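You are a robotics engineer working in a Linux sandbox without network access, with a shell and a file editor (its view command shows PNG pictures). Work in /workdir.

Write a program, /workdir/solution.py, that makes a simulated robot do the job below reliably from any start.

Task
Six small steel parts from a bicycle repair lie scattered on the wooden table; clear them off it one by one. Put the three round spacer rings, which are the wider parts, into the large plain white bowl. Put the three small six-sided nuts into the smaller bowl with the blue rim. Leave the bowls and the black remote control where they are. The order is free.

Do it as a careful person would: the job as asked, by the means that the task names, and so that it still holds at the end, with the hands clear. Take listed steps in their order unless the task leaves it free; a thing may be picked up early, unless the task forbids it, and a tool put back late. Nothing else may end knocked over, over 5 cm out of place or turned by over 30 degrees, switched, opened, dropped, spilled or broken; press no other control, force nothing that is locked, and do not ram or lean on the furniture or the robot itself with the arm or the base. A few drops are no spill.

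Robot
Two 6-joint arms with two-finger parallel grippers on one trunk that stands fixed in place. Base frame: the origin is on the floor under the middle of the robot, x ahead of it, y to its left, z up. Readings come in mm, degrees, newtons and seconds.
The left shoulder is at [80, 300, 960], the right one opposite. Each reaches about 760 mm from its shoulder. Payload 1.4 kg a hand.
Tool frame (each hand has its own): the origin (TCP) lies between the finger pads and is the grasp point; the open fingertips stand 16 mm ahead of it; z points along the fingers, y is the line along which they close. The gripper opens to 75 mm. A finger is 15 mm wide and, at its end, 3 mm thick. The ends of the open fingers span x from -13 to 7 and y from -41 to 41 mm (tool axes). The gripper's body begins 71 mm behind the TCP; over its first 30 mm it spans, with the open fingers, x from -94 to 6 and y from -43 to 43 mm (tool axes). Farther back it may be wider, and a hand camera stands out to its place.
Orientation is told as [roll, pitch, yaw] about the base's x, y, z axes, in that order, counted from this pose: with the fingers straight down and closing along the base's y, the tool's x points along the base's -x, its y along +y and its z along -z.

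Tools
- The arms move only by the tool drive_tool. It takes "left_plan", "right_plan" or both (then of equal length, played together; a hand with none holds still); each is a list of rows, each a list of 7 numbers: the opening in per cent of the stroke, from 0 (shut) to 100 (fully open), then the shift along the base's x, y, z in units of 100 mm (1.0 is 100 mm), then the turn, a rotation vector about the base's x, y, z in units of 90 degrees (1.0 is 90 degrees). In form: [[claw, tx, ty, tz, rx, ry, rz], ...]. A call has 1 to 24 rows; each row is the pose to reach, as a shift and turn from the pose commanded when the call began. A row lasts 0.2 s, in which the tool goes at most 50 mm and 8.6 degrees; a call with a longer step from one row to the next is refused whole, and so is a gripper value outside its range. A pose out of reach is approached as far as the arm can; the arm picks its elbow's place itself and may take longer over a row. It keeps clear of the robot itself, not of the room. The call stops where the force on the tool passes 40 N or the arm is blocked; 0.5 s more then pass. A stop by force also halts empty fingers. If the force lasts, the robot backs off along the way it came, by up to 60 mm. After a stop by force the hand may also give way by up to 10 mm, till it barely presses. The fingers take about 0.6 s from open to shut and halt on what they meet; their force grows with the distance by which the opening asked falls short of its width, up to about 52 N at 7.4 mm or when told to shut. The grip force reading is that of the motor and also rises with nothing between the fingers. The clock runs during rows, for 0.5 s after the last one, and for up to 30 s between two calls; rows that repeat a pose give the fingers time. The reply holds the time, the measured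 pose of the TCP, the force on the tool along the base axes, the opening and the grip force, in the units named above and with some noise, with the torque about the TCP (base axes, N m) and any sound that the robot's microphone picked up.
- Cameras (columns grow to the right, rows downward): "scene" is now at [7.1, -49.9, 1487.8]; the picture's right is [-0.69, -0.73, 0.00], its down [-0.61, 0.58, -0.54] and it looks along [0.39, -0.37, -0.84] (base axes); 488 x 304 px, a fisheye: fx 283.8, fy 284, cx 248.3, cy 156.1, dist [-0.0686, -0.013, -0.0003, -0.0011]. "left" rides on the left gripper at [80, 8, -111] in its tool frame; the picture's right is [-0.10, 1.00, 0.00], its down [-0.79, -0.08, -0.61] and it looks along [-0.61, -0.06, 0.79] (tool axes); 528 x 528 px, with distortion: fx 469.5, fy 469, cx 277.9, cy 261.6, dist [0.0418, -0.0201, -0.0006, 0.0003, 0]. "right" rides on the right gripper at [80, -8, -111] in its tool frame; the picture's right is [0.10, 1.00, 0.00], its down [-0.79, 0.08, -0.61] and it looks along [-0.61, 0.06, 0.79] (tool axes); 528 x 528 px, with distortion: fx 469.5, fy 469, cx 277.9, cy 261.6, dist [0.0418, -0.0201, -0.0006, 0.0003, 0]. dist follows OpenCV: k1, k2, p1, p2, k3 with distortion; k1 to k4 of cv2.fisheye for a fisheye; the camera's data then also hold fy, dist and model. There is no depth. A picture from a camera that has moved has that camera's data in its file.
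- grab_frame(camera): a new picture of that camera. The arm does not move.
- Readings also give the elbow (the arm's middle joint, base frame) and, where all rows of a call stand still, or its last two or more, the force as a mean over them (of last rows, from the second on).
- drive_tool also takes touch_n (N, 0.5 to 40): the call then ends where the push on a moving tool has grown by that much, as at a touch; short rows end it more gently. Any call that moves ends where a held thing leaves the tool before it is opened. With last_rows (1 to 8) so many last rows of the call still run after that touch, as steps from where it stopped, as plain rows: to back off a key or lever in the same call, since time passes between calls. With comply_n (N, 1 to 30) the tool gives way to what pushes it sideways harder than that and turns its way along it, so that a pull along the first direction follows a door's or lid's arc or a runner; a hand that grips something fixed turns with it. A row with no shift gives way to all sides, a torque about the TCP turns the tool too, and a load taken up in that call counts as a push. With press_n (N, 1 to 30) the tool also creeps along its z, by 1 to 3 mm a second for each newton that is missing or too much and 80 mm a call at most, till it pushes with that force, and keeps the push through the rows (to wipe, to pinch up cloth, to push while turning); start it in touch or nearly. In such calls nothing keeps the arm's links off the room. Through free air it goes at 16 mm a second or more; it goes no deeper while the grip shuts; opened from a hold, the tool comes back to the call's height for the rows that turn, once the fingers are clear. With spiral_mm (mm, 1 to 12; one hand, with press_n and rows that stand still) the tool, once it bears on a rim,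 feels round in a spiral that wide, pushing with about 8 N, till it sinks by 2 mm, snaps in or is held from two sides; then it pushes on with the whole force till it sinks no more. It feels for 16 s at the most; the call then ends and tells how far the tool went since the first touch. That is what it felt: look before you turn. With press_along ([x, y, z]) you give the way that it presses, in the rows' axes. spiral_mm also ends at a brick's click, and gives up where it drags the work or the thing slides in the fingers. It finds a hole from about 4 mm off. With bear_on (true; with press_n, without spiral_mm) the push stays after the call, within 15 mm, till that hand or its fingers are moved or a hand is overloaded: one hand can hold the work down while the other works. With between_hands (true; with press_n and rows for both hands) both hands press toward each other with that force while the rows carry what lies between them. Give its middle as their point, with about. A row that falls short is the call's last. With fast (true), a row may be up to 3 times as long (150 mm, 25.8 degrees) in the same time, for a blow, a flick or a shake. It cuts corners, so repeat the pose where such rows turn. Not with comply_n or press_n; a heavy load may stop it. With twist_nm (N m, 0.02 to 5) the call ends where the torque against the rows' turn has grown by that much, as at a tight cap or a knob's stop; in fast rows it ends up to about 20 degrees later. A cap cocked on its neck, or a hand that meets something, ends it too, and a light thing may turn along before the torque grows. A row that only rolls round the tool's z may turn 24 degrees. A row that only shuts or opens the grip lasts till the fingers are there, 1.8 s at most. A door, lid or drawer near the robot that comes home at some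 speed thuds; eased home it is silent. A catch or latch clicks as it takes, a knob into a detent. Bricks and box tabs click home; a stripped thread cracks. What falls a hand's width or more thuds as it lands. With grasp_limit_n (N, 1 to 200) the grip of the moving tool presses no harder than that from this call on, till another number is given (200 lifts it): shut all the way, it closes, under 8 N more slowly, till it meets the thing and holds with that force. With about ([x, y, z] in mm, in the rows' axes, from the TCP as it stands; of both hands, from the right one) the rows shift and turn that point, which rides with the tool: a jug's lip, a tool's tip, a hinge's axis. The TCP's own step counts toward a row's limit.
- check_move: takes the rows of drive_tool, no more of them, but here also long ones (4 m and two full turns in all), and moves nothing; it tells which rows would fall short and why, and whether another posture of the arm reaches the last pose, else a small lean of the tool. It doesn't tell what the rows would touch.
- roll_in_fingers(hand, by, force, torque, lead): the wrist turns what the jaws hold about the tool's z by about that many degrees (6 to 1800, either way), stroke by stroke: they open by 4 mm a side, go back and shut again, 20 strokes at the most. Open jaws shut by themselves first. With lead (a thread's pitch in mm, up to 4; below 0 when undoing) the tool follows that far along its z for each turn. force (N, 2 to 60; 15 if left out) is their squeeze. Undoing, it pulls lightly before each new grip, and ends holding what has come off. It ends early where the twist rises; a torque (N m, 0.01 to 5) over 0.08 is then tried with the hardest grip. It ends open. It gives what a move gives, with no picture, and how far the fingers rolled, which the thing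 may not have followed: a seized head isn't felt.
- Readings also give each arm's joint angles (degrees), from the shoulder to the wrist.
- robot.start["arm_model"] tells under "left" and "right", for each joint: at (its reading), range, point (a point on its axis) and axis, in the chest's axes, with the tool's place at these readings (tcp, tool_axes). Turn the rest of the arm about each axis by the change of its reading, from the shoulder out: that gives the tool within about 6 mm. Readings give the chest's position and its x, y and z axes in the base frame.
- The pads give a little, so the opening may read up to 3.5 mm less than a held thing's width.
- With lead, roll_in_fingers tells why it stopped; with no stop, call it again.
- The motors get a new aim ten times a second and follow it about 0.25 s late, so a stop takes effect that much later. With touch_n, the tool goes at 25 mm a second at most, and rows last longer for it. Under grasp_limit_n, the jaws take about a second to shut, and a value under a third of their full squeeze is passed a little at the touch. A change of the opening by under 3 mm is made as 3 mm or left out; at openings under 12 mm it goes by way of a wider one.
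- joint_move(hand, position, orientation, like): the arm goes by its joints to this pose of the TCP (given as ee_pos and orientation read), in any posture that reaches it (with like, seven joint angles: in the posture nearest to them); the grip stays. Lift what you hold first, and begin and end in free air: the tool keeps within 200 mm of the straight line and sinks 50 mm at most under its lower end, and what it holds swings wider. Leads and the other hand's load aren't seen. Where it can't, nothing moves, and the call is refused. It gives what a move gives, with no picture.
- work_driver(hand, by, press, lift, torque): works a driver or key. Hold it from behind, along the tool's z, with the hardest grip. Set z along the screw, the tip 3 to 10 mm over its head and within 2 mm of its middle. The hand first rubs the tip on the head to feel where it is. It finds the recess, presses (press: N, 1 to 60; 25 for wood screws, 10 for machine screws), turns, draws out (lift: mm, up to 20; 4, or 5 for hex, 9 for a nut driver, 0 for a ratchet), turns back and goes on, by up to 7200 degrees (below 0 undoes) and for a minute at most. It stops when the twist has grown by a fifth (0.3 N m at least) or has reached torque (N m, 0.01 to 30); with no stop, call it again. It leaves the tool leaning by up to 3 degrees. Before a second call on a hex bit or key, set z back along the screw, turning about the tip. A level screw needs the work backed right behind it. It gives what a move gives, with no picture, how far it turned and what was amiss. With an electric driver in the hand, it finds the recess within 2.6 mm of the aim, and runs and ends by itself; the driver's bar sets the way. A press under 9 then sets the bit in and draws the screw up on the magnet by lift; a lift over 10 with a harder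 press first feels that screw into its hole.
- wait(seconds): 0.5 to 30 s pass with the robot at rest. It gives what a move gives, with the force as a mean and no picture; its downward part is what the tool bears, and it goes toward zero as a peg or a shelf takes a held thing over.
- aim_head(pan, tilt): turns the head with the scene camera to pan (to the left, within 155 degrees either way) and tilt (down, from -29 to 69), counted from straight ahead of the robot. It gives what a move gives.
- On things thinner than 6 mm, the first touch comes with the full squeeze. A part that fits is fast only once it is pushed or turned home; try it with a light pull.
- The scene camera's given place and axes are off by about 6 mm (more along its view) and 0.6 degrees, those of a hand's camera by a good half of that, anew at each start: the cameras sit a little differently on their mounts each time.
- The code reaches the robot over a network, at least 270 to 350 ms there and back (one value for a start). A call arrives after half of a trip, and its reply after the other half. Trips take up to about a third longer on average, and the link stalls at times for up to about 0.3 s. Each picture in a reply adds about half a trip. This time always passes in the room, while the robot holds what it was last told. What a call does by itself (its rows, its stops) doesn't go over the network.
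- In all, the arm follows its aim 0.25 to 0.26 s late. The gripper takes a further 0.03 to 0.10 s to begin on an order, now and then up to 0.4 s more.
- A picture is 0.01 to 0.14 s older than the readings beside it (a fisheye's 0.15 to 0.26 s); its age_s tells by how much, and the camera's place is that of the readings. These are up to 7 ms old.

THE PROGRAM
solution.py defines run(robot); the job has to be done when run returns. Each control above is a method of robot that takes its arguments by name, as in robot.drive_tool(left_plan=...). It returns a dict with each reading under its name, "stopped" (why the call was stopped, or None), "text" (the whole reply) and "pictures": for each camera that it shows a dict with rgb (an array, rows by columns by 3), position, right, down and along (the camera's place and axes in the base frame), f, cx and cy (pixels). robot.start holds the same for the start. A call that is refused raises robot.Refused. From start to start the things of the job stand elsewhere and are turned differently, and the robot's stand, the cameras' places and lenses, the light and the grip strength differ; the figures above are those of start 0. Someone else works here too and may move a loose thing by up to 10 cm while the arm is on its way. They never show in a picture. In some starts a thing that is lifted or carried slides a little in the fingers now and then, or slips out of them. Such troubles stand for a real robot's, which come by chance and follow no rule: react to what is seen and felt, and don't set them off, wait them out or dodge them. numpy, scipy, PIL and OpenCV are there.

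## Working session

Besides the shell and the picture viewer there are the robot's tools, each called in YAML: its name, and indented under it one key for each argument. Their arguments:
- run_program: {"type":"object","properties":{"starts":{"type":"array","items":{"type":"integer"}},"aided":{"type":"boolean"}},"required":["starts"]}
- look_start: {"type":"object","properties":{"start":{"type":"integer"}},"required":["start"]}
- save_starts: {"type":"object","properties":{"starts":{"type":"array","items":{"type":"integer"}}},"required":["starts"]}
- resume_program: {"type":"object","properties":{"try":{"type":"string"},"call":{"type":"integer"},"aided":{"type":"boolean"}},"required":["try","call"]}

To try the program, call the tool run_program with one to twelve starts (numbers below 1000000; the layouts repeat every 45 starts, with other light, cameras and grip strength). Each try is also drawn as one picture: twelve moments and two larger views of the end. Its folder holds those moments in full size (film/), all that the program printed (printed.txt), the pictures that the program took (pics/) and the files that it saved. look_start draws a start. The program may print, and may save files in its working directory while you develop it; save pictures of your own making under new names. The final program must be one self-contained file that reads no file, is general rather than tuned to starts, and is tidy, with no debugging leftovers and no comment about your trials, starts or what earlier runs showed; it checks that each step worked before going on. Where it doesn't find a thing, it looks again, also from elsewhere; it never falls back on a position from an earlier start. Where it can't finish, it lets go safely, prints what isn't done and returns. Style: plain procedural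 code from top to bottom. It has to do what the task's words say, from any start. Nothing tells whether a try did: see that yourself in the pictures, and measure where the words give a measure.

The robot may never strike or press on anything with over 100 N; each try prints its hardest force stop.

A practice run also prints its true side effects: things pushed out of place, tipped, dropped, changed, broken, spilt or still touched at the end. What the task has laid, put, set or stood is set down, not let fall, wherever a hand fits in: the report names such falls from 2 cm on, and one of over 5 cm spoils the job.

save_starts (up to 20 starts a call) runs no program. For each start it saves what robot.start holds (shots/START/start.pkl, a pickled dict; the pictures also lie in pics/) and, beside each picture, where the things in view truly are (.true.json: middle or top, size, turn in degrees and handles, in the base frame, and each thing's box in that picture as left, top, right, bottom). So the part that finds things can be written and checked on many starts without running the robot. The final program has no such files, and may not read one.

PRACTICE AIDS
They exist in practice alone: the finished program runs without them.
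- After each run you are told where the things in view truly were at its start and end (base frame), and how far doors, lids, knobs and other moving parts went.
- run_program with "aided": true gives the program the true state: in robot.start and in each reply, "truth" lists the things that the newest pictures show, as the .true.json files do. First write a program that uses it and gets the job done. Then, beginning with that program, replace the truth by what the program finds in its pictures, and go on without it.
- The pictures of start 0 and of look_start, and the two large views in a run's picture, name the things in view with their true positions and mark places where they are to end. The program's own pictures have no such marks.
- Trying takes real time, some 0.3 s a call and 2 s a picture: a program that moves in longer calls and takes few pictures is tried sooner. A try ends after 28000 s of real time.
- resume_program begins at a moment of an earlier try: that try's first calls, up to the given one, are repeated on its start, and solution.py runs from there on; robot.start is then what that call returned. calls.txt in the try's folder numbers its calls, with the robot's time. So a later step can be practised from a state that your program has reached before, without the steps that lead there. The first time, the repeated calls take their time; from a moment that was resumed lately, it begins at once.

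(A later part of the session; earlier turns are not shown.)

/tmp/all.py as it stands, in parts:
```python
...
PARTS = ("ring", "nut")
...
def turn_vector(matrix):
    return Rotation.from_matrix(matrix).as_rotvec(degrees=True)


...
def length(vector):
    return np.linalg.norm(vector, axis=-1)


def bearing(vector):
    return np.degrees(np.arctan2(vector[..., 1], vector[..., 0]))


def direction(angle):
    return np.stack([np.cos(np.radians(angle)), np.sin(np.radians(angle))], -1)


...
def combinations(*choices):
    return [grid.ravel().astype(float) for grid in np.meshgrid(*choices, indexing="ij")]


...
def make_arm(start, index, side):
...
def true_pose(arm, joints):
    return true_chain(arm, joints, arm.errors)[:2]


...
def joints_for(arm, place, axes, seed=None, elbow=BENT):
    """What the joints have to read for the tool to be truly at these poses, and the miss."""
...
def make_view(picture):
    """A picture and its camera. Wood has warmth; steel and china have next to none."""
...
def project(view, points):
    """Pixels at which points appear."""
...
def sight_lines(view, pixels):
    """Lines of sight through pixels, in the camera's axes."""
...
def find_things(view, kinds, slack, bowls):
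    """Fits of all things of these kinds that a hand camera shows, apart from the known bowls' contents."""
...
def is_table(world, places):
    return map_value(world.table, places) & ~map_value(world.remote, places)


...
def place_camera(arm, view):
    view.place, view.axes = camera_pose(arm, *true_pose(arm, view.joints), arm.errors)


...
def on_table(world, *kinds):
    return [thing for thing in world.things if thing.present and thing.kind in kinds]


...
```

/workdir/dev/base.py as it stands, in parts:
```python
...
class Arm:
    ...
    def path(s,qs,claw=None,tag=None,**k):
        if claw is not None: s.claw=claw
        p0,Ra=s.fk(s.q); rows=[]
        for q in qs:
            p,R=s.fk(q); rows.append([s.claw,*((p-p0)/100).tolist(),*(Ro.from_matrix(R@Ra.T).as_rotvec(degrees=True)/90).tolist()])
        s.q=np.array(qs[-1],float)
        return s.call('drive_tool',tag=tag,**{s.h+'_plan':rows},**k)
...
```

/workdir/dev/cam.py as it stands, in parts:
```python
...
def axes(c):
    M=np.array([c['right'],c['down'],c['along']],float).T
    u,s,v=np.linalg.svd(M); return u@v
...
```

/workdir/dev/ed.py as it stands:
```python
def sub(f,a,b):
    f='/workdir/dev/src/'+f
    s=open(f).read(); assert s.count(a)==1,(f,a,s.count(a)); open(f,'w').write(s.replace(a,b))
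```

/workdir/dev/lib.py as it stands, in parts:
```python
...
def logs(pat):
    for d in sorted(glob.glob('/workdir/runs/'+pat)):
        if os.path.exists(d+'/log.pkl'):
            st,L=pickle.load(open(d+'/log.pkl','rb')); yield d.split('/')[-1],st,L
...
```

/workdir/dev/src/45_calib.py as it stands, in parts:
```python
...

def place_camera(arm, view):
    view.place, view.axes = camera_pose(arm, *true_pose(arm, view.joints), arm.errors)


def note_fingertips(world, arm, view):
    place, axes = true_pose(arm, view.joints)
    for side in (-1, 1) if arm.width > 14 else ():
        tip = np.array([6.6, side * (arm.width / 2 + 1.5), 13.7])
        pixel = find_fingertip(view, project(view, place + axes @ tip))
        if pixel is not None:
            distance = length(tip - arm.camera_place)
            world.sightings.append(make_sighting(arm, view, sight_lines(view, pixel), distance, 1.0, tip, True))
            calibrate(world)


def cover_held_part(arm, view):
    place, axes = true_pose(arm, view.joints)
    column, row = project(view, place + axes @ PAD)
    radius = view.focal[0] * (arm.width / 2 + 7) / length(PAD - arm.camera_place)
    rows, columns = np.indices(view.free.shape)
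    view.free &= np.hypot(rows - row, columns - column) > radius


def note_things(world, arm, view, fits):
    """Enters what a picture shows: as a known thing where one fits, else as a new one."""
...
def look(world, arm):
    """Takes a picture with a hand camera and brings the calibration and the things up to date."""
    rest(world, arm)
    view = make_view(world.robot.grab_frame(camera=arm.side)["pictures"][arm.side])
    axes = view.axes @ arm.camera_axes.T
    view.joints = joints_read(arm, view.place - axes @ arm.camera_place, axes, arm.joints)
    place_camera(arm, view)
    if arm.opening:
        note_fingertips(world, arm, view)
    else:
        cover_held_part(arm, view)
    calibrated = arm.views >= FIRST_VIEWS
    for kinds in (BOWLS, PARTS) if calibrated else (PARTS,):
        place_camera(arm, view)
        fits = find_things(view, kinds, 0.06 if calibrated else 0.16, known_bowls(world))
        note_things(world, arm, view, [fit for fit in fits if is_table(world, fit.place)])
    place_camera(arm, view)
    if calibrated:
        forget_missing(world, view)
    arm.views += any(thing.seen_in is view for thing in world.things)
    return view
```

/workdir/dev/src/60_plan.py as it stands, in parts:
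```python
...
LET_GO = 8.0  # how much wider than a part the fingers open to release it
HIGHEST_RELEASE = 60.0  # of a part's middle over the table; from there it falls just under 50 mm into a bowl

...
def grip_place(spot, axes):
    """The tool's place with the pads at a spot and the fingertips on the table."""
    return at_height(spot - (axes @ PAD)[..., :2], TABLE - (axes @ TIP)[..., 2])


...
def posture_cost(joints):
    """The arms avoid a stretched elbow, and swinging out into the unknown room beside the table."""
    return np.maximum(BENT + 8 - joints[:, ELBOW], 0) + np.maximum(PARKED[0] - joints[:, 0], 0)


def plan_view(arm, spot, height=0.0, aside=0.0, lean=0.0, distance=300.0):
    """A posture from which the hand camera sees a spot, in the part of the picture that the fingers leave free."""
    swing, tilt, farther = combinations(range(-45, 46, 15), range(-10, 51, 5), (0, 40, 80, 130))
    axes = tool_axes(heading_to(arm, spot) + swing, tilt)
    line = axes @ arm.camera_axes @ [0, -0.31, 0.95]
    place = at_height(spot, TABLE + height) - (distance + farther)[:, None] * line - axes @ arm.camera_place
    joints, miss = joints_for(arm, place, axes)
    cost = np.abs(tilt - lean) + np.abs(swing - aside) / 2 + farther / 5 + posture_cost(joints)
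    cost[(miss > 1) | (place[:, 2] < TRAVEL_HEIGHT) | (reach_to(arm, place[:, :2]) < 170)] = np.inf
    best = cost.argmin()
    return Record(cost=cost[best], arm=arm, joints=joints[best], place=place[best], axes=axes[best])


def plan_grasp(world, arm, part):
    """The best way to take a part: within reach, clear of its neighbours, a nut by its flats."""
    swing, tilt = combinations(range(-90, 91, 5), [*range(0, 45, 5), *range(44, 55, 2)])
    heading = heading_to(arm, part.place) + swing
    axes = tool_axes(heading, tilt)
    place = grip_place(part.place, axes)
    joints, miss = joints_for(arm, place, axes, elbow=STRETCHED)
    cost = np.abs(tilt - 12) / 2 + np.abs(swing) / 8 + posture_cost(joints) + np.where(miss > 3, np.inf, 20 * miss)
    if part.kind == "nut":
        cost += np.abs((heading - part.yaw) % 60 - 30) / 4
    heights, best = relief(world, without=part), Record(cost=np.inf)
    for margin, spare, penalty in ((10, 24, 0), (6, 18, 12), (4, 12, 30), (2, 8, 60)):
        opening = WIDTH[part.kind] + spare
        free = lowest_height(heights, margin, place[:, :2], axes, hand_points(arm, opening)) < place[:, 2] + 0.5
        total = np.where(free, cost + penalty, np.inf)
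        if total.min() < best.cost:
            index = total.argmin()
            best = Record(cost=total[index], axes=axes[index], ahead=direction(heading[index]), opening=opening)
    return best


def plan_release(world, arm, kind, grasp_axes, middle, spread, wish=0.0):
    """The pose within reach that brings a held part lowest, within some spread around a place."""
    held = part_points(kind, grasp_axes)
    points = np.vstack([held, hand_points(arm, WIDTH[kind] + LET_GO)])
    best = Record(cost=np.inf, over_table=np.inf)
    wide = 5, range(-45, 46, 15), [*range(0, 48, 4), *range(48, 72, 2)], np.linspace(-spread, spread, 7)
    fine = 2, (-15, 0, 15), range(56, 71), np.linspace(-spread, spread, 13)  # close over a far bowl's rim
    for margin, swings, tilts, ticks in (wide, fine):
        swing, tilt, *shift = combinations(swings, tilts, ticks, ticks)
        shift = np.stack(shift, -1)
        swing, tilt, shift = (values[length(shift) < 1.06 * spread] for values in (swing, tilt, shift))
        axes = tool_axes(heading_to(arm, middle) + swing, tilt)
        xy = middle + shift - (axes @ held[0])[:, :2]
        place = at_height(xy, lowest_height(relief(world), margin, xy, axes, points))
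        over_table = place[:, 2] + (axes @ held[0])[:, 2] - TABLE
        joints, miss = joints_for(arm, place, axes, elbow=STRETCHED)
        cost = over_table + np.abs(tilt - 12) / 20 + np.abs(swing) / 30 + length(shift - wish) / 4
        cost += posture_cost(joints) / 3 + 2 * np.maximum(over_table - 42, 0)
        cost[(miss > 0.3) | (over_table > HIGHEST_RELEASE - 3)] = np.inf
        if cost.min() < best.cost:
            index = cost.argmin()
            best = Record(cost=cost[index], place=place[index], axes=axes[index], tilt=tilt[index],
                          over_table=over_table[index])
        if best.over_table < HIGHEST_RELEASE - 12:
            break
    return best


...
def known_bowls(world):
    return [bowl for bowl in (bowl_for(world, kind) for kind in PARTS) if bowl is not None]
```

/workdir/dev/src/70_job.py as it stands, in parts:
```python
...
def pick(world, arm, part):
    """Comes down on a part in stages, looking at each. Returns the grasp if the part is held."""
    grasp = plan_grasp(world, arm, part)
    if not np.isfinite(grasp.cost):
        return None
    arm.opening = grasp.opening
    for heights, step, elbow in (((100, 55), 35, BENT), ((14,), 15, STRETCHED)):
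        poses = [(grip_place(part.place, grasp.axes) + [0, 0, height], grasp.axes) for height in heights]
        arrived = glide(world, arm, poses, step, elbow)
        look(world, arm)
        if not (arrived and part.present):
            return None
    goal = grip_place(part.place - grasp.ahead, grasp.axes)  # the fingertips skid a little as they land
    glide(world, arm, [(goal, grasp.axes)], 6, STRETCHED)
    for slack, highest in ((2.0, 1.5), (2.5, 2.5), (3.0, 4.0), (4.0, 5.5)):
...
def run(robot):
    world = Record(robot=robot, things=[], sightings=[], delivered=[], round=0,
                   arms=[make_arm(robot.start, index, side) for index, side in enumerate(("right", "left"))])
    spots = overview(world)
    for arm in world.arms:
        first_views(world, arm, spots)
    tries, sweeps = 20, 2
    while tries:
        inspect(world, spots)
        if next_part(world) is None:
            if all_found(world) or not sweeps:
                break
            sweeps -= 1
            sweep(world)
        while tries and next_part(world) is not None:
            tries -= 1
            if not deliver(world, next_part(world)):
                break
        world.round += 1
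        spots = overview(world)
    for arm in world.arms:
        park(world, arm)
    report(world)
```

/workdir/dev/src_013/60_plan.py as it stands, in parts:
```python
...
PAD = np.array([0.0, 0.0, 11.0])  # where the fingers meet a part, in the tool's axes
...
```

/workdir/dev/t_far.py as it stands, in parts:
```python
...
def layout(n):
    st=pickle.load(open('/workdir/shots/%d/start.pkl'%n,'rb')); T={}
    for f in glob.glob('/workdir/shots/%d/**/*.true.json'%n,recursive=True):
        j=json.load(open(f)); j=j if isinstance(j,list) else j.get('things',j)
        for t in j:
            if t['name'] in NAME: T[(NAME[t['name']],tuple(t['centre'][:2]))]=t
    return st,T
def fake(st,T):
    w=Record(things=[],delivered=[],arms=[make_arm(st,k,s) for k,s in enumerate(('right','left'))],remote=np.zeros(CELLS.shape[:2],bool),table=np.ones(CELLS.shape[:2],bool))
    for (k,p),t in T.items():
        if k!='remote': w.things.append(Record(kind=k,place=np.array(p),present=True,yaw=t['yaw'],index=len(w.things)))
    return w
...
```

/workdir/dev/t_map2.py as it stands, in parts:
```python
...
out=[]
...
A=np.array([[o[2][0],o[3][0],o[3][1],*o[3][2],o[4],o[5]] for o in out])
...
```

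```bash
cd /workdir/dev; export OMP_NUM_THREADS=1 OPENBLAS_NUM_THREADS=1; sed -n '/^ *37 /,/^ *86 /p;/^ *244 /,/^ *267 /p' ../runs/026_start2033/notes.txt | cut -c1-90 | tr '\n' ';'; echo; python3 t_over.py 026_start2033 57 261 293; cp ../view/show.png /tmp/a.png; python3 t_over.py 026_start2025 236 275; cp ../view/show.png /tmp/b.png;  python3 t_over.py 026_start2031 184 223;  python3 - <<'E'
import cv2,numpy as np
a,b,c=[cv2.imread(f) for f in ('/tmp/a.png','/tmp/b.png','/workdir/view/show.png')]
low=np.hstack([b,c]); a=np.hstack([a,np.zeros((a.shape[0],low.shape[1]-a.shape[1],3),np.uint8)])
cv2.imwrite('/workdir/view/show.png',np.vstack([a,low]))
E
```

```text
  37 look right seen ['w8'] NEW w8 [446.9 -67.1];  41 look left seen ['b6', 'n7', 'w8'];  45 look right seen ['n0'];  48 look right seen ['n0'];  51 look right seen ['n0'];  57 look right seen [];  64 look right seen [];  71 look right seen [];  78 look right seen [];  80 pick right nut 0 [ 238.9 -362.5] FAILED present True width 47.0 elbow 150.0;  86 overview [[234.0, -358.0], [238.0, -106.0], [242.0, 32.0], [322.0, -136.0], [334.0, -; 244 release OK 27.2 head -44 tilt 16 [423.8 -78.5 798.7]; 249 look right seen ['n0']; 252 look right seen ['n0']; 255 look right seen ['n0']; 261 look right seen [] GONE n0; 261 pick right nut 0 [ 239.8 -363.8] FAILED present False width 47.0 elbow 152.0; 267 overview [[234.0, -356.0], [334.0, -244.0], [370.0, -74.0], [380.0, -28.0], [406.0, -;
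57 right cam [ 127.5 -338.2  892.7] err [ 0.2 -0.6  0.5 -1.1  0.8 -1.5 -0.1  0.1 -0.   2.6  2.8 -2.6 -0.2 -0.5 -0.2 -2.6 -0.1  0.7 -0.1 -0. ]
    nut [ 447.7 -228.8] size 0.94 score 0.84 share 0.38 col False dist 363
261 right cam [ 137.3 -342.2  875.2] err [ 0.6 -0.4  0.6 -1.6  0.8 -1.6  0.2 -0.1  0.1  2.3  2.8 -3.1 -0.2 -0.3 -0.2 -3.9 -1.8  1.  -0.3 -0. ]
    ring [ 464.7 -239.5] size 1.23 score 0.71 share 0.53 col False dist 362
    ring [ 487.1 -247.3] size 0.37 score 0.86 share 1.00 col True dist 380
    nut [ 352.5 -267.6] size 0.98 score 1.12 share 0.71 col True dist 255
    nut [ 486.6 -234.2] size 0.68 score 1.06 share 0.58 col False dist 383
    nut [ 389.9 -253.8] size 0.87 score 0.68 share 0.51 col True dist 291
    nut [ 495.6 -250.2] size 0.97 score 0.83 share 1.00 col False dist 387
    nut [ 481.5 -369.2] size 0.96 score 0.57 share 0.28 col False dist 364
293 right cam [ 137.2 -352.6  890.7] err [ 0.6 -0.4  0.5 -1.6  0.8 -1.6  0.2 -0.1  0.1  2.3  2.7 -3.1 -0.2 -0.3 -0.2 -4.1 -2.3  0.9 -0.3 -0. ]
    nut [ 240.9 -364.1] size 1.01 score 0.69 share 1.00 col False dist 167
236 right cam [387.2 -64.7 874.4] err [ 0.  -0.5  0.6 -1.7  1.5 -0.3  0.4  0.2  0.4 -3.6 -1.  -1.4 -0.1  0.   0.  -4.2  0.9  1.6 -0.4  0.1]
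    ring [459.8   0.2] size 0.96 score 1.18 share 0.52 col True dist 150
    nut [454.3  -0.6] size 0.96 score 0.71 share 0.26 col True dist 147
    nut [469.3  -0.3] size 1.03 score 0.77 share 0.37 col True dist 155
    nut [459.3  -1.3] size 1.42 score 0.87 share 0.42 col True dist 149
    nut [460.5  10.4] size 0.97 score 0.56 share 0.24 col True dist 155
275 right cam [383.1 -65.  874.7] err [ 0.5 -0.5  0.6 -1.7  1.5 -0.3  0.4  0.2  0.4 -3.5 -1.1 -1.3 -0.2 -0.   0.  -5.2 -1.7  1.8 -0.3  0.1]
    ring [455.3   3.9] size 1.00 score 1.24 share 0.62 col True dist 152
    nut [448.3   2.1] size 0.96 score 0.78 share 0.34 col True dist 148
    nut [463.8   3.5] size 1.09 score 0.79 share 0.37 col True dist 156
    nut [456.4  -3.1] size 1.00 score 0.72 share 0.35 col True dist 150
    nut [451.7   0.8] size 1.21 score 0.79 share 0.40 col True dist 149
    nut [455.6  13.8] size 0.96 score 0.56 share 0.23 col True dist 157
184 right cam [294.9  -5.8 875.6] err [ 0.2 -0.2  0.2 -1.3 -0.2 -0.1  0.2  0.3  0.4 -3.9 -1.1 -2.8 -0.1 -0.5 -0.1  5.  -3.   0.7 -0.4 -0.1]
    ring [348.6  79. ] size 1.00 score 1.18 share 0.58 col True dist 153
    nut [350.7  72.5] size 0.98 score 0.84 share 0.36 col True dist 150
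    nut [342.7  75.3] size 0.97 score 0.82 share 0.37 col True dist 149
    nut [358.3  79.3] size 0.95 score 0.62 share 0.36 col True dist 157
    nut [342.6  75.3] size 0.96 score 0.82 share 0.37 col True dist 149
223 right cam [297.   -6.2 875.2] err [ 0.2 -0.2  0.1 -1.4 -0.2 -0.1  0.2  0.3  0.5 -4.1 -1.1 -2.9 -0.1 -0.4 -0.1  4.7 -2.7  0.6 -0.4 -0.1]
    ring [350.1  78.2] size 1.00 score 1.19 share 0.60 col True dist 152
    nut [352.1  71.9] size 1.01 score 0.83 share 0.36 col True dist 150
    nut [345.   74.8] size 1.04 score 0.80 share 0.36 col True dist 149
    nut [359.2  79.3] size 1.02 score 0.65 share 0.37 col True dist 156
```

View /workdir/view/show.png

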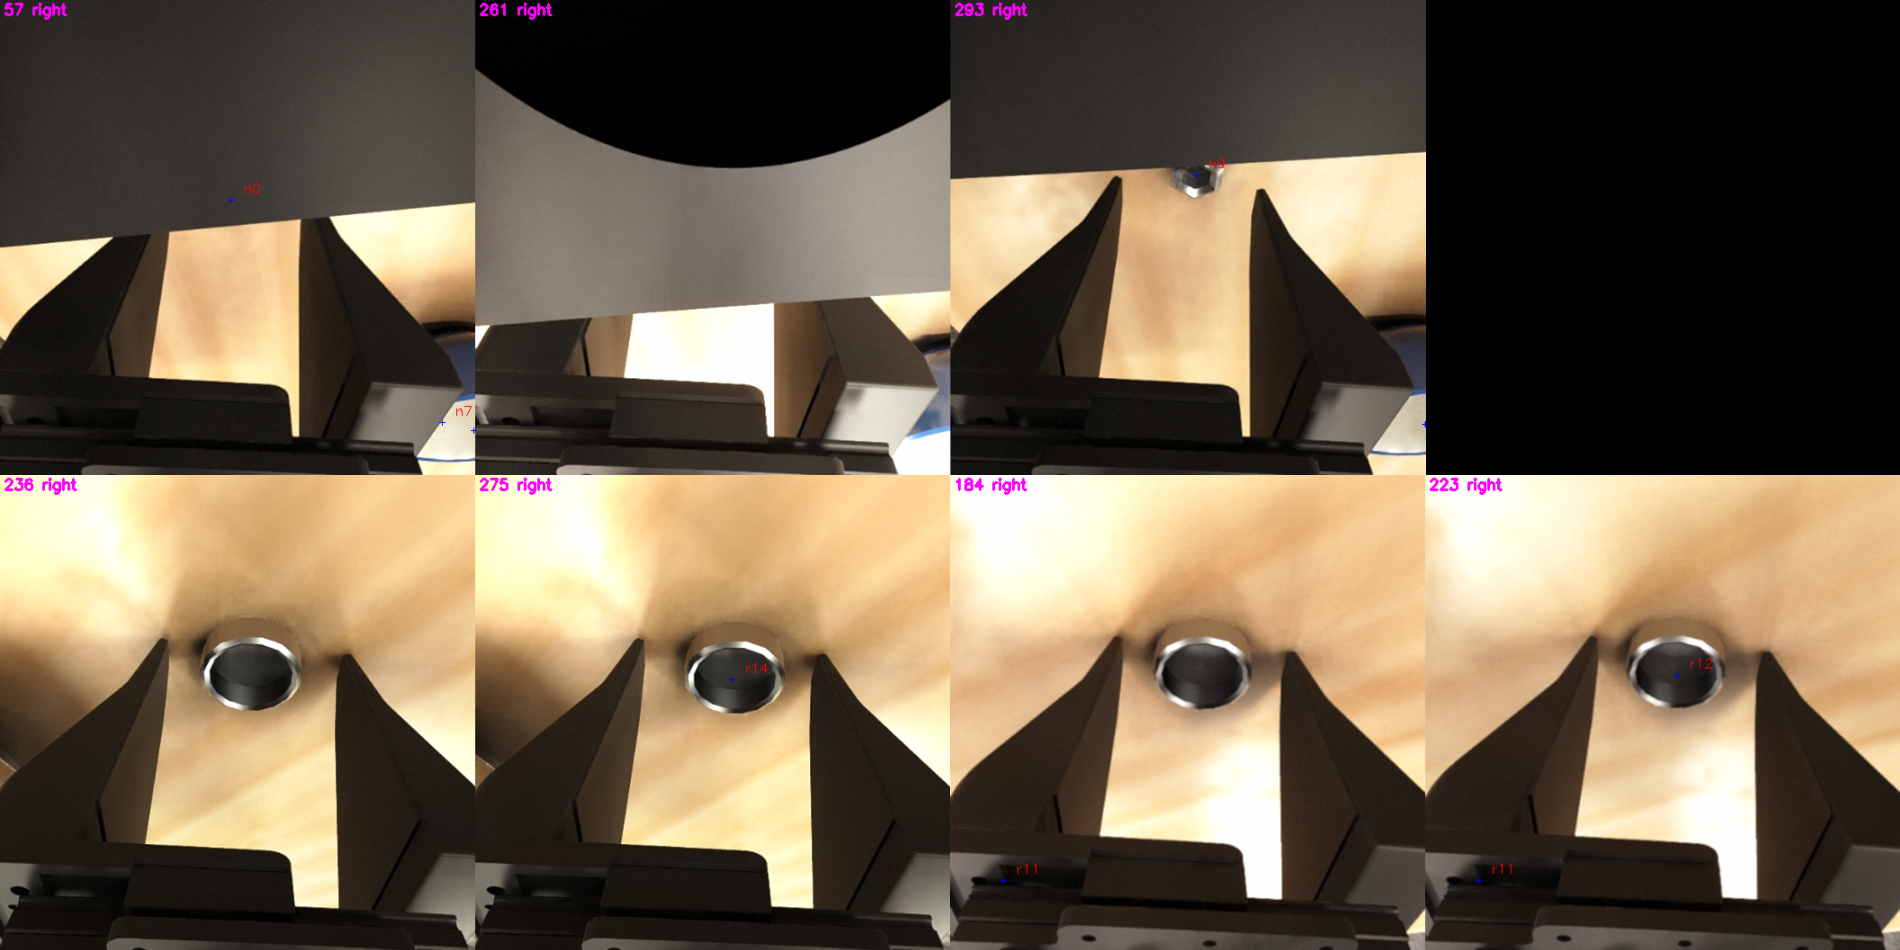

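```bash
cd /workdir/dev; export OMP_NUM_THREADS=1 OPENBLAS_NUM_THREADS=1; cat > /tmp/t_m.py <<'E'
import sys; sys.path.insert(0,'/workdir/dev')
from t_far import *
ims=[]
for run,i in (('026_start2025',236),('026_start2031',184)):
    for name,st,L in logs(run):
        p=L[i-1]['r']['pictures']['right']; v=make_view(p); img=p['rgb'].copy(); img[~v.free]=img[~v.free]//2+np.array([0,0,120],np.uint8); ims.append(img)
for name,st,L in logs('026_start2033'):
    a=make_arm(st,0,'right'); A=[];B=[]; print(a.limits.T, a.point[:2])
    for i,px in ((57,(255,222)),(261,(240,308)),(293,(245,165))):
        e=L[i-1]; a.errors=e['state']['errors']; v=make_view(e['r']['pictures']['right']); v.joints=e['state']['joints']; place_camera(a,v)
        d=v.axes@sight_lines(v,np.array(px)/0.9); n=np.array([d[2],-d[0]]); A.append(n); B.append(n@v.place[[0,2]]); print(v.place,d*100,v.joints)
    print('edge x,z',np.linalg.lstsq(np.array(A),np.array(B),rcond=None)[0])
    for i in range(49,60):
        e=L[i-1]
        if e['name']=='drive_tool': print(i,[l for l in e['r']['text'].split('\n') if not l.startswith(('left_','right_','clock','chest','head'))])
    ims.append(cv2.resize(L[4-1]['r']['pictures']['scene']['rgb'] if 'pictures' in L[3]['r'] and L[3]['r']['pictures'] else L[4]['r']['pictures']['scene']['rgb'],(848,528)))
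cv2.imwrite('/workdir/view/show.png',np.hstack(ims)[...,::-1])
near=[]
for n in range(45):
    st,T=layout(n); w=fake(st,T)
    for b in on_table(w,*PARTS):
        if b.place[0]<330: near.append((n,b.kind[0],*b.place.astype(int).tolist()))
print(near)
E
python3 /tmp/t_m.py
```

```text
[[-146.  -86.    4.  -86.    4. -116.]
 [ 171.  116.  173.   86.  176.  116.]] [[  60.1 -299.8  919.1]
 [  79.8 -296.1  960. ]]
[ 127.5 -338.2  892.7] [ 70.4  -9.2 -70.4] [-19.1  -0.3 152.1  20.7  87.9  -3.3]
[ 137.3 -342.2  875.2] [ 83.2 -16.4 -53. ] [-19.4   5.3 152.   13.9  88.5  -2.5]
[ 137.2 -352.6  890.7] [ 62.3  -7.2 -77.9] [-19.6   1.7 150.3  19.3  87.5  -7.1]
edge x,z [161.8 859.4]
49 ["right joints allow a turn about the tool's z of: [80.0, -110.0]"]
52 ["right joints allow a turn about the tool's z of: [80.0, -110.0]"]
53 ["right joints allow a turn about the tool's z of: [70.0, -100.0]"]
54 ["right joints allow a turn about the tool's z of: [70.0, -100.0]"]
55 ["right joints allow a turn about the tool's z of: [70.0, -100.0]"]
58 ["right joints allow a turn about the tool's z of: [80.0, -110.0]"]
59 ["right joints allow a turn about the tool's z of: [80.0, -110.0]"]
[(6, 'r', 308, -76), (6, 'n', 321, -155), (8, 'r', 260, 33), (8, 'r', 248, -108), (8, 'n', 329, -138), (8, 'n', 240, -361), (14, 'r', 294, 90), (14, 'r', 311, -103), (27, 'r', 294, 187), (27, 'n', 295, -135), (27, 'n', 264, -278), (29, 'n', 320, -215), (36, 'r', 304, 287), (36, 'n', 267, -218), (36, 'n', 315, -328), (37, 'n', 292, -215), (37, 'n', 291, -265), (40, 'r', 290, 195), (40, 'n', 264, -261), (41, 'r', 317, 13), (43, 'r', 328, -11), (43, 'n', 308, -143)]
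```

View /workdir/view/show.png

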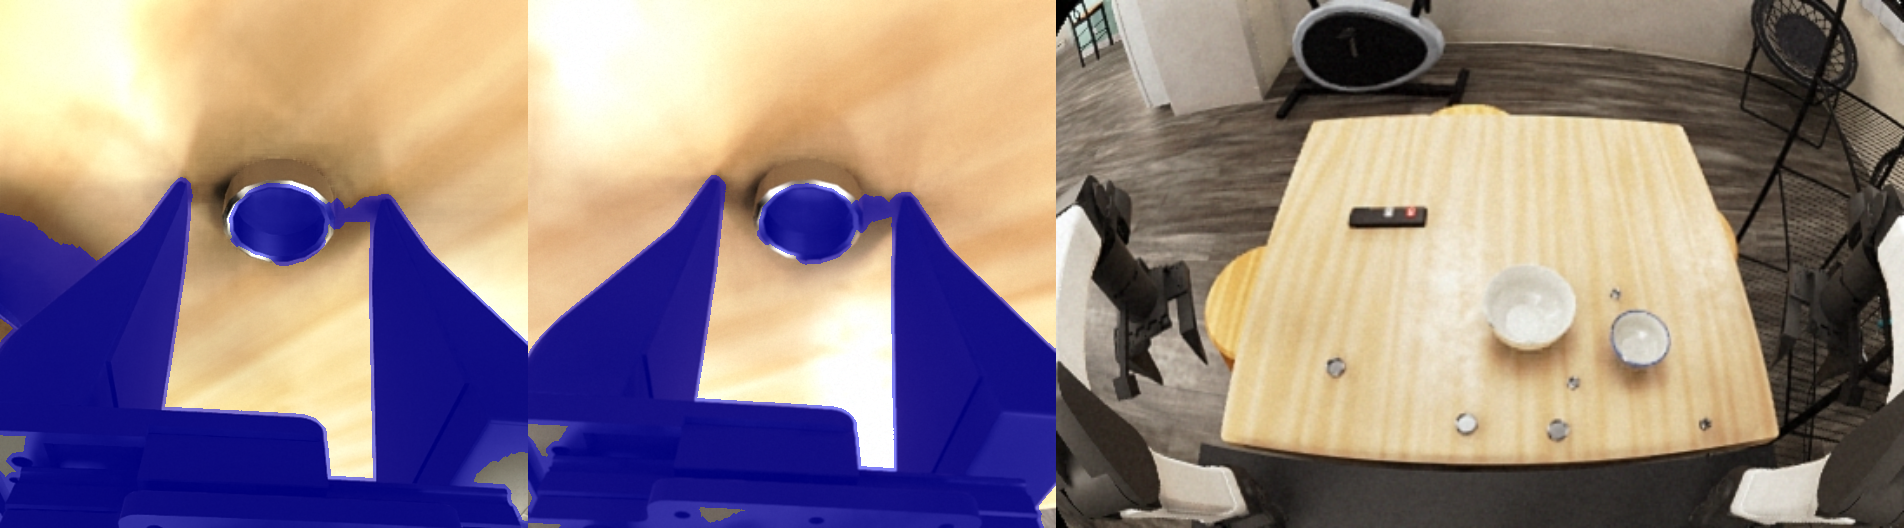

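```bash
cd /workdir/dev; export OMP_NUM_THREADS=1 OPENBLAS_NUM_THREADS=1; python3 t_over.py 026_start2025 14 45 48 | grep -E "cam|34[0-9]\."
```

```text
14 right cam [ 229.4 -220.2  992.6] err [ 0.1 -0.3  0.1 -0.7 -0.2 -0.3 -0.1  0.1  0.1 -3.9 -1.1 -0.6 -0.1 -0.   0.  -0.   0.   0.4 -0.3  0.1]
    nut [341.  -13.2] size 0.81 score 0.93 share 1.00 col True dist 331
    nut [340.5   6.1] size 0.84 score 0.87 share 1.00 col True dist 343
45 right cam [ 320.4 -117.4  934. ] err [-0.1 -0.2  0.  -1.   1.3 -0.4  0.   0.   0.1 -3.6 -1.1 -1.1 -0.1 -0.   0.  -3.6  2.3  0.5 -0.3 -0. ]
48 right cam [ 320.9 -116.1  892.1] err [-0.2 -0.1  0.  -0.9  1.1 -0.5  0.1 -0.1  0.1 -3.4 -1.1 -1.  -0.2 -0.1  0.  -3.1  2.3  0.5 -0.4 -0.1]
```

View /workdir/view/show.png

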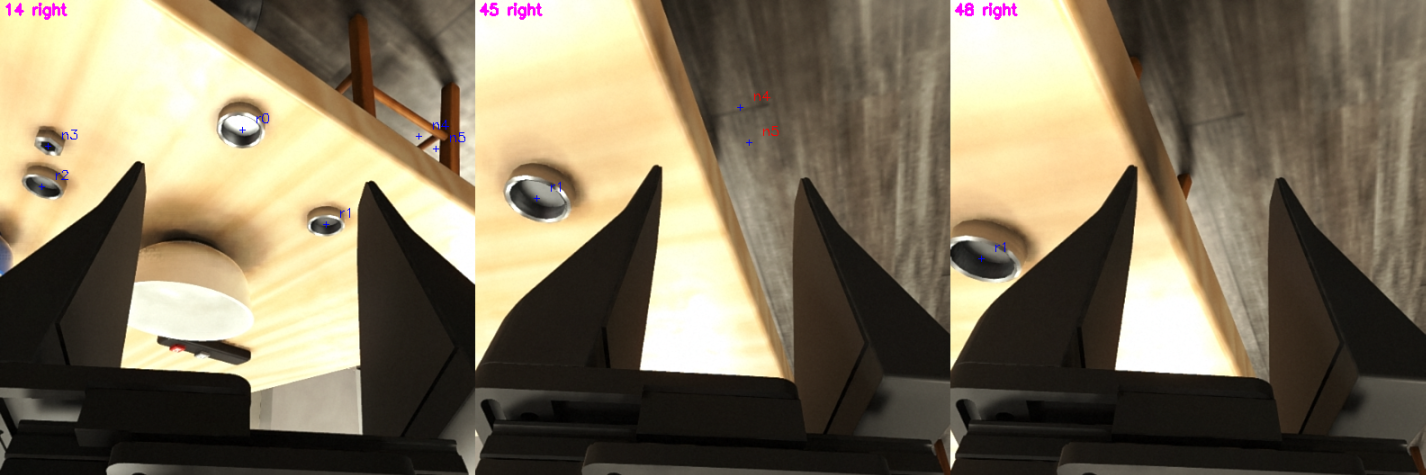

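```bash
cd /workdir/dev; export OMP_NUM_THREADS=1 OPENBLAS_NUM_THREADS=1
python3 - <<'E'
import sys; sys.path.insert(0,'/workdir/dev')
from ed import sub
sub('45_calib.py','''def cover_held_part(arm, view):
    place, axes = true_pose(arm, view.joints)
    column, row = project(view, place + axes @ PAD)
    radius = view.focal[0] * (arm.width / 2 + 7) / length(PAD - arm.camera_place)
    rows, columns = np.indices(view.free.shape)
    view.free &= np.hypot(rows - row, columns - column) > radius
''','''def mark_jaws(arm, view):
    """Between open fingers the view is free, however dark it is there; a held part covers it."""
    place, axes = true_pose(arm, view.joints)
    column, row = project(view, place + axes @ PAD)
    radius = view.focal[0] * (arm.width / 2 + (-3 if arm.opening else 7)) / length(PAD - arm.camera_place)
    rows, columns = np.indices(view.free.shape)
    view.free[np.hypot(rows - row, columns - column) < radius] = arm.opening > 0
''')
sub('45_calib.py','''        note_fingertips(world, arm, view)
    else:
        cover_held_part(arm, view)
''','''        note_fingertips(world, arm, view)
    place_camera(arm, view)
    mark_jaws(arm, view)
''')
sub('45_calib.py','''        place_camera(arm, view)
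        fits = find_things(view, kinds, 0.06 if calibrated else 0.16, known_bowls(world))
        note_things(world, arm, view, [fit for fit in fits if is_table(world, fit.place)])
    place_camera(arm, view)
''','''        fits = find_things(view, kinds, 0.06 if calibrated else 0.16, known_bowls(world))
        note_things(world, arm, view, [fit for fit in fits if is_table(world, fit.place)])
        place_camera(arm, view)
''')
sub('60_plan.py','''HIGHEST_RELEASE =''','''SHELF = 162.0  # how far ahead the shelf that carries the arms reaches, at the height of a low hand's camera
HIGHEST_RELEASE =''')
sub('60_plan.py','''def plan_view(''','''def shelf_cost(arm, place, axes):
    """A low hand keeps its camera in front of the robot's shelf, which would block it and its view."""
    return 2 * np.maximum(SHELF + 45 - (place + axes @ arm.camera_place)[:, 0], 0)


def plan_view(''')
sub('60_plan.py','''    swing, tilt = combinations(range(-90, 91, 5), [*range(0, 45, 5), *range(44, 55, 2)])''','''    swing, tilt = combinations(range(-90, 91, 5), [*range(0, 45, 5), *range(44, 55, 2)])''')
sub('60_plan.py','''    cost = np.abs(tilt - 12) / 2 + np.abs(swing) / 8 + posture_cost(joints) + np.where(miss > 3, np.inf, 20 * miss)
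''','''    cost = np.abs(tilt - 12) / 2 + np.abs(swing) / 8 + posture_cost(joints) + shelf_cost(arm, place, axes)
    cost += np.where(miss > 3, np.inf, 20 * miss)
    for tried in world.tried:
        if length(tried.spot - part.place) < 15:
            cost += np.maximum(25 - length(turn_vector(axes @ tried.axes.T)), 0)
''')
sub('60_plan.py','''    """The best way to take a part: within reach, clear of its neighbours, a nut by its flats."""''',
'''    """The best way to take a part: within reach, clear of its neighbours, a nut by its flats, not as tried before."""''')
sub('60_plan.py','''            best = Record(cost=total[index], axes=axes[index], ahead=direction(heading[index]), opening=opening)''',
'''            best = Record(cost=total[index], spot=part.place, axes=axes[index], ahead=direction(heading[index]),
                          opening=opening)''')
sub('60_plan.py','''        cost += posture_cost(joints) / 3 + 2 * np.maximum(over_table - 42, 0)''','''        cost += posture_cost(joints) / 3 + shelf_cost(arm, place, axes) + 2 * np.maximum(over_table - 42, 0)''')
sub('70_job.py','''    arm.opening = grasp.opening
''','''    world.tried.append(grasp)
    arm.opening = grasp.opening
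''')
sub('70_job.py','delivered=[], round=0,','delivered=[], tried=[], round=0,')
E
sed -i 's/> 700/> 1100/' logproxy.py; sed -i 's/w=Record(things=\[\],delivered=\[\],/w=Record(things=[],delivered=[],tried=[],/' t_far.py; cat src/*.py | awk 'length>120'; sh build.sh
cat > /tmp/t_n.py <<'E'
import sys; sys.path.insert(0,'/workdir/dev')
from t_far import *
st,T=layout(8)
for p in [(240,-361),(225,-300),(225,-240),(264,-278),(248,-108),(225,0),(225,-440),(290,-265)]:
    w=fake(st,{}); part=Record(kind='nut',place=np.array(p,float),present=True,yaw=140.,index=0); w.things.append(part); arm=w.arms[0]; out=[]
    for k in range(3):
        g=plan_grasp(w,arm,part); w.tried.append(g); pl=grip_place(part.place,g.axes); j=joints_for(arm,pl,g.axes)[0]
        out.append('c%.0f h%.0f t%.0f cam %.0f back %.0f J%s'%(g.cost,bearing(g.ahead),np.degrees(np.arccos(-g.axes[2,2])),(pl+g.axes@arm.camera_place)[0],(pl+g.axes@[111,-8,-146])[0],j.round().astype(int)))
    print(p,*out,sep=' | ')
E
python3 /tmp/t_n.py
```

```text
1205 ../solution.py
(240, -361) | c11 h-79 t10 cam 211 back 205 J[-22   4 153  18  98  57] | c16 h66 t10 cam 208 back 192 J[-15   4 153  22  80 -81] | c18 h-109 t10 cam 264 back 277 J[-22   4 153  23 100  86]
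(225, -300) | c15 h-85 t10 cam 207 back 205 J[ -4  -2 158  22 100  81] | c17 h75 t10 cam 208 back 197 J[  4  -2 158  20  81 -71] | c25 h90 t30 cam 234 back 233 J[ -17    5  154   31   61 -110]
(225, -240) | c12 h110 t10 cam 268 back 280 J[ 24   1 156  22  80 -86] | c14 h75 t10 cam 208 back 197 J[ 23   1 156  17  82 -52] | c22 h95 t30 cam 245 back 248 J[  3   1 157  22  60 -92]
(264, -278) | c7 h51 t10 cam 208 back 184 J[  8   7 150  16  83 -42] | c11 h-69 t10 cam 219 back 207 J[  3   7 150  21 100  72] | c16 h96 t10 cam 284 back 287 J[  9   7 149  23  80 -87]
(248, -108) | c7 h61 t10 cam 206 back 187 J[ 46  18 135  18  88 -14] | c9 h111 t10 cam 292 back 304 J[ 48  18 135  23  81 -62] | c12 h86 t10 cam 249 back 245 J[ 47  18 135  20  84 -38]
(225, 0) | c8 h111 t10 cam 270 back 282 J[ 63  30 115  28  83 -48] | c9 h76 t10 cam 210 back 200 J[ 62  30 115  25  88 -14] | c17 h96 t30 cam 248 back 252 J[ 56  21 134   2  71 -37]
(225, -440) | c20 h-130 t30 cam 303 back 332 J[-27  13 144  31 119 105] | c21 h-90 t30 cam 217 back 218 J[-28   2 158   5 116  58] | c27 h-110 t15 cam 255 back 269 J[-39   7 149  19 104  70]
(290, -265) | c6 h49 t10 cam 230 back 205 J[ 10  12 143  17  84 -38] | c9 h-6 t0 cam 208 back 177 J[  6  20 133  27  90  13] | c11 h-66 t10 cam 241 back 227 J[  6  12 143  22 100  72]
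```

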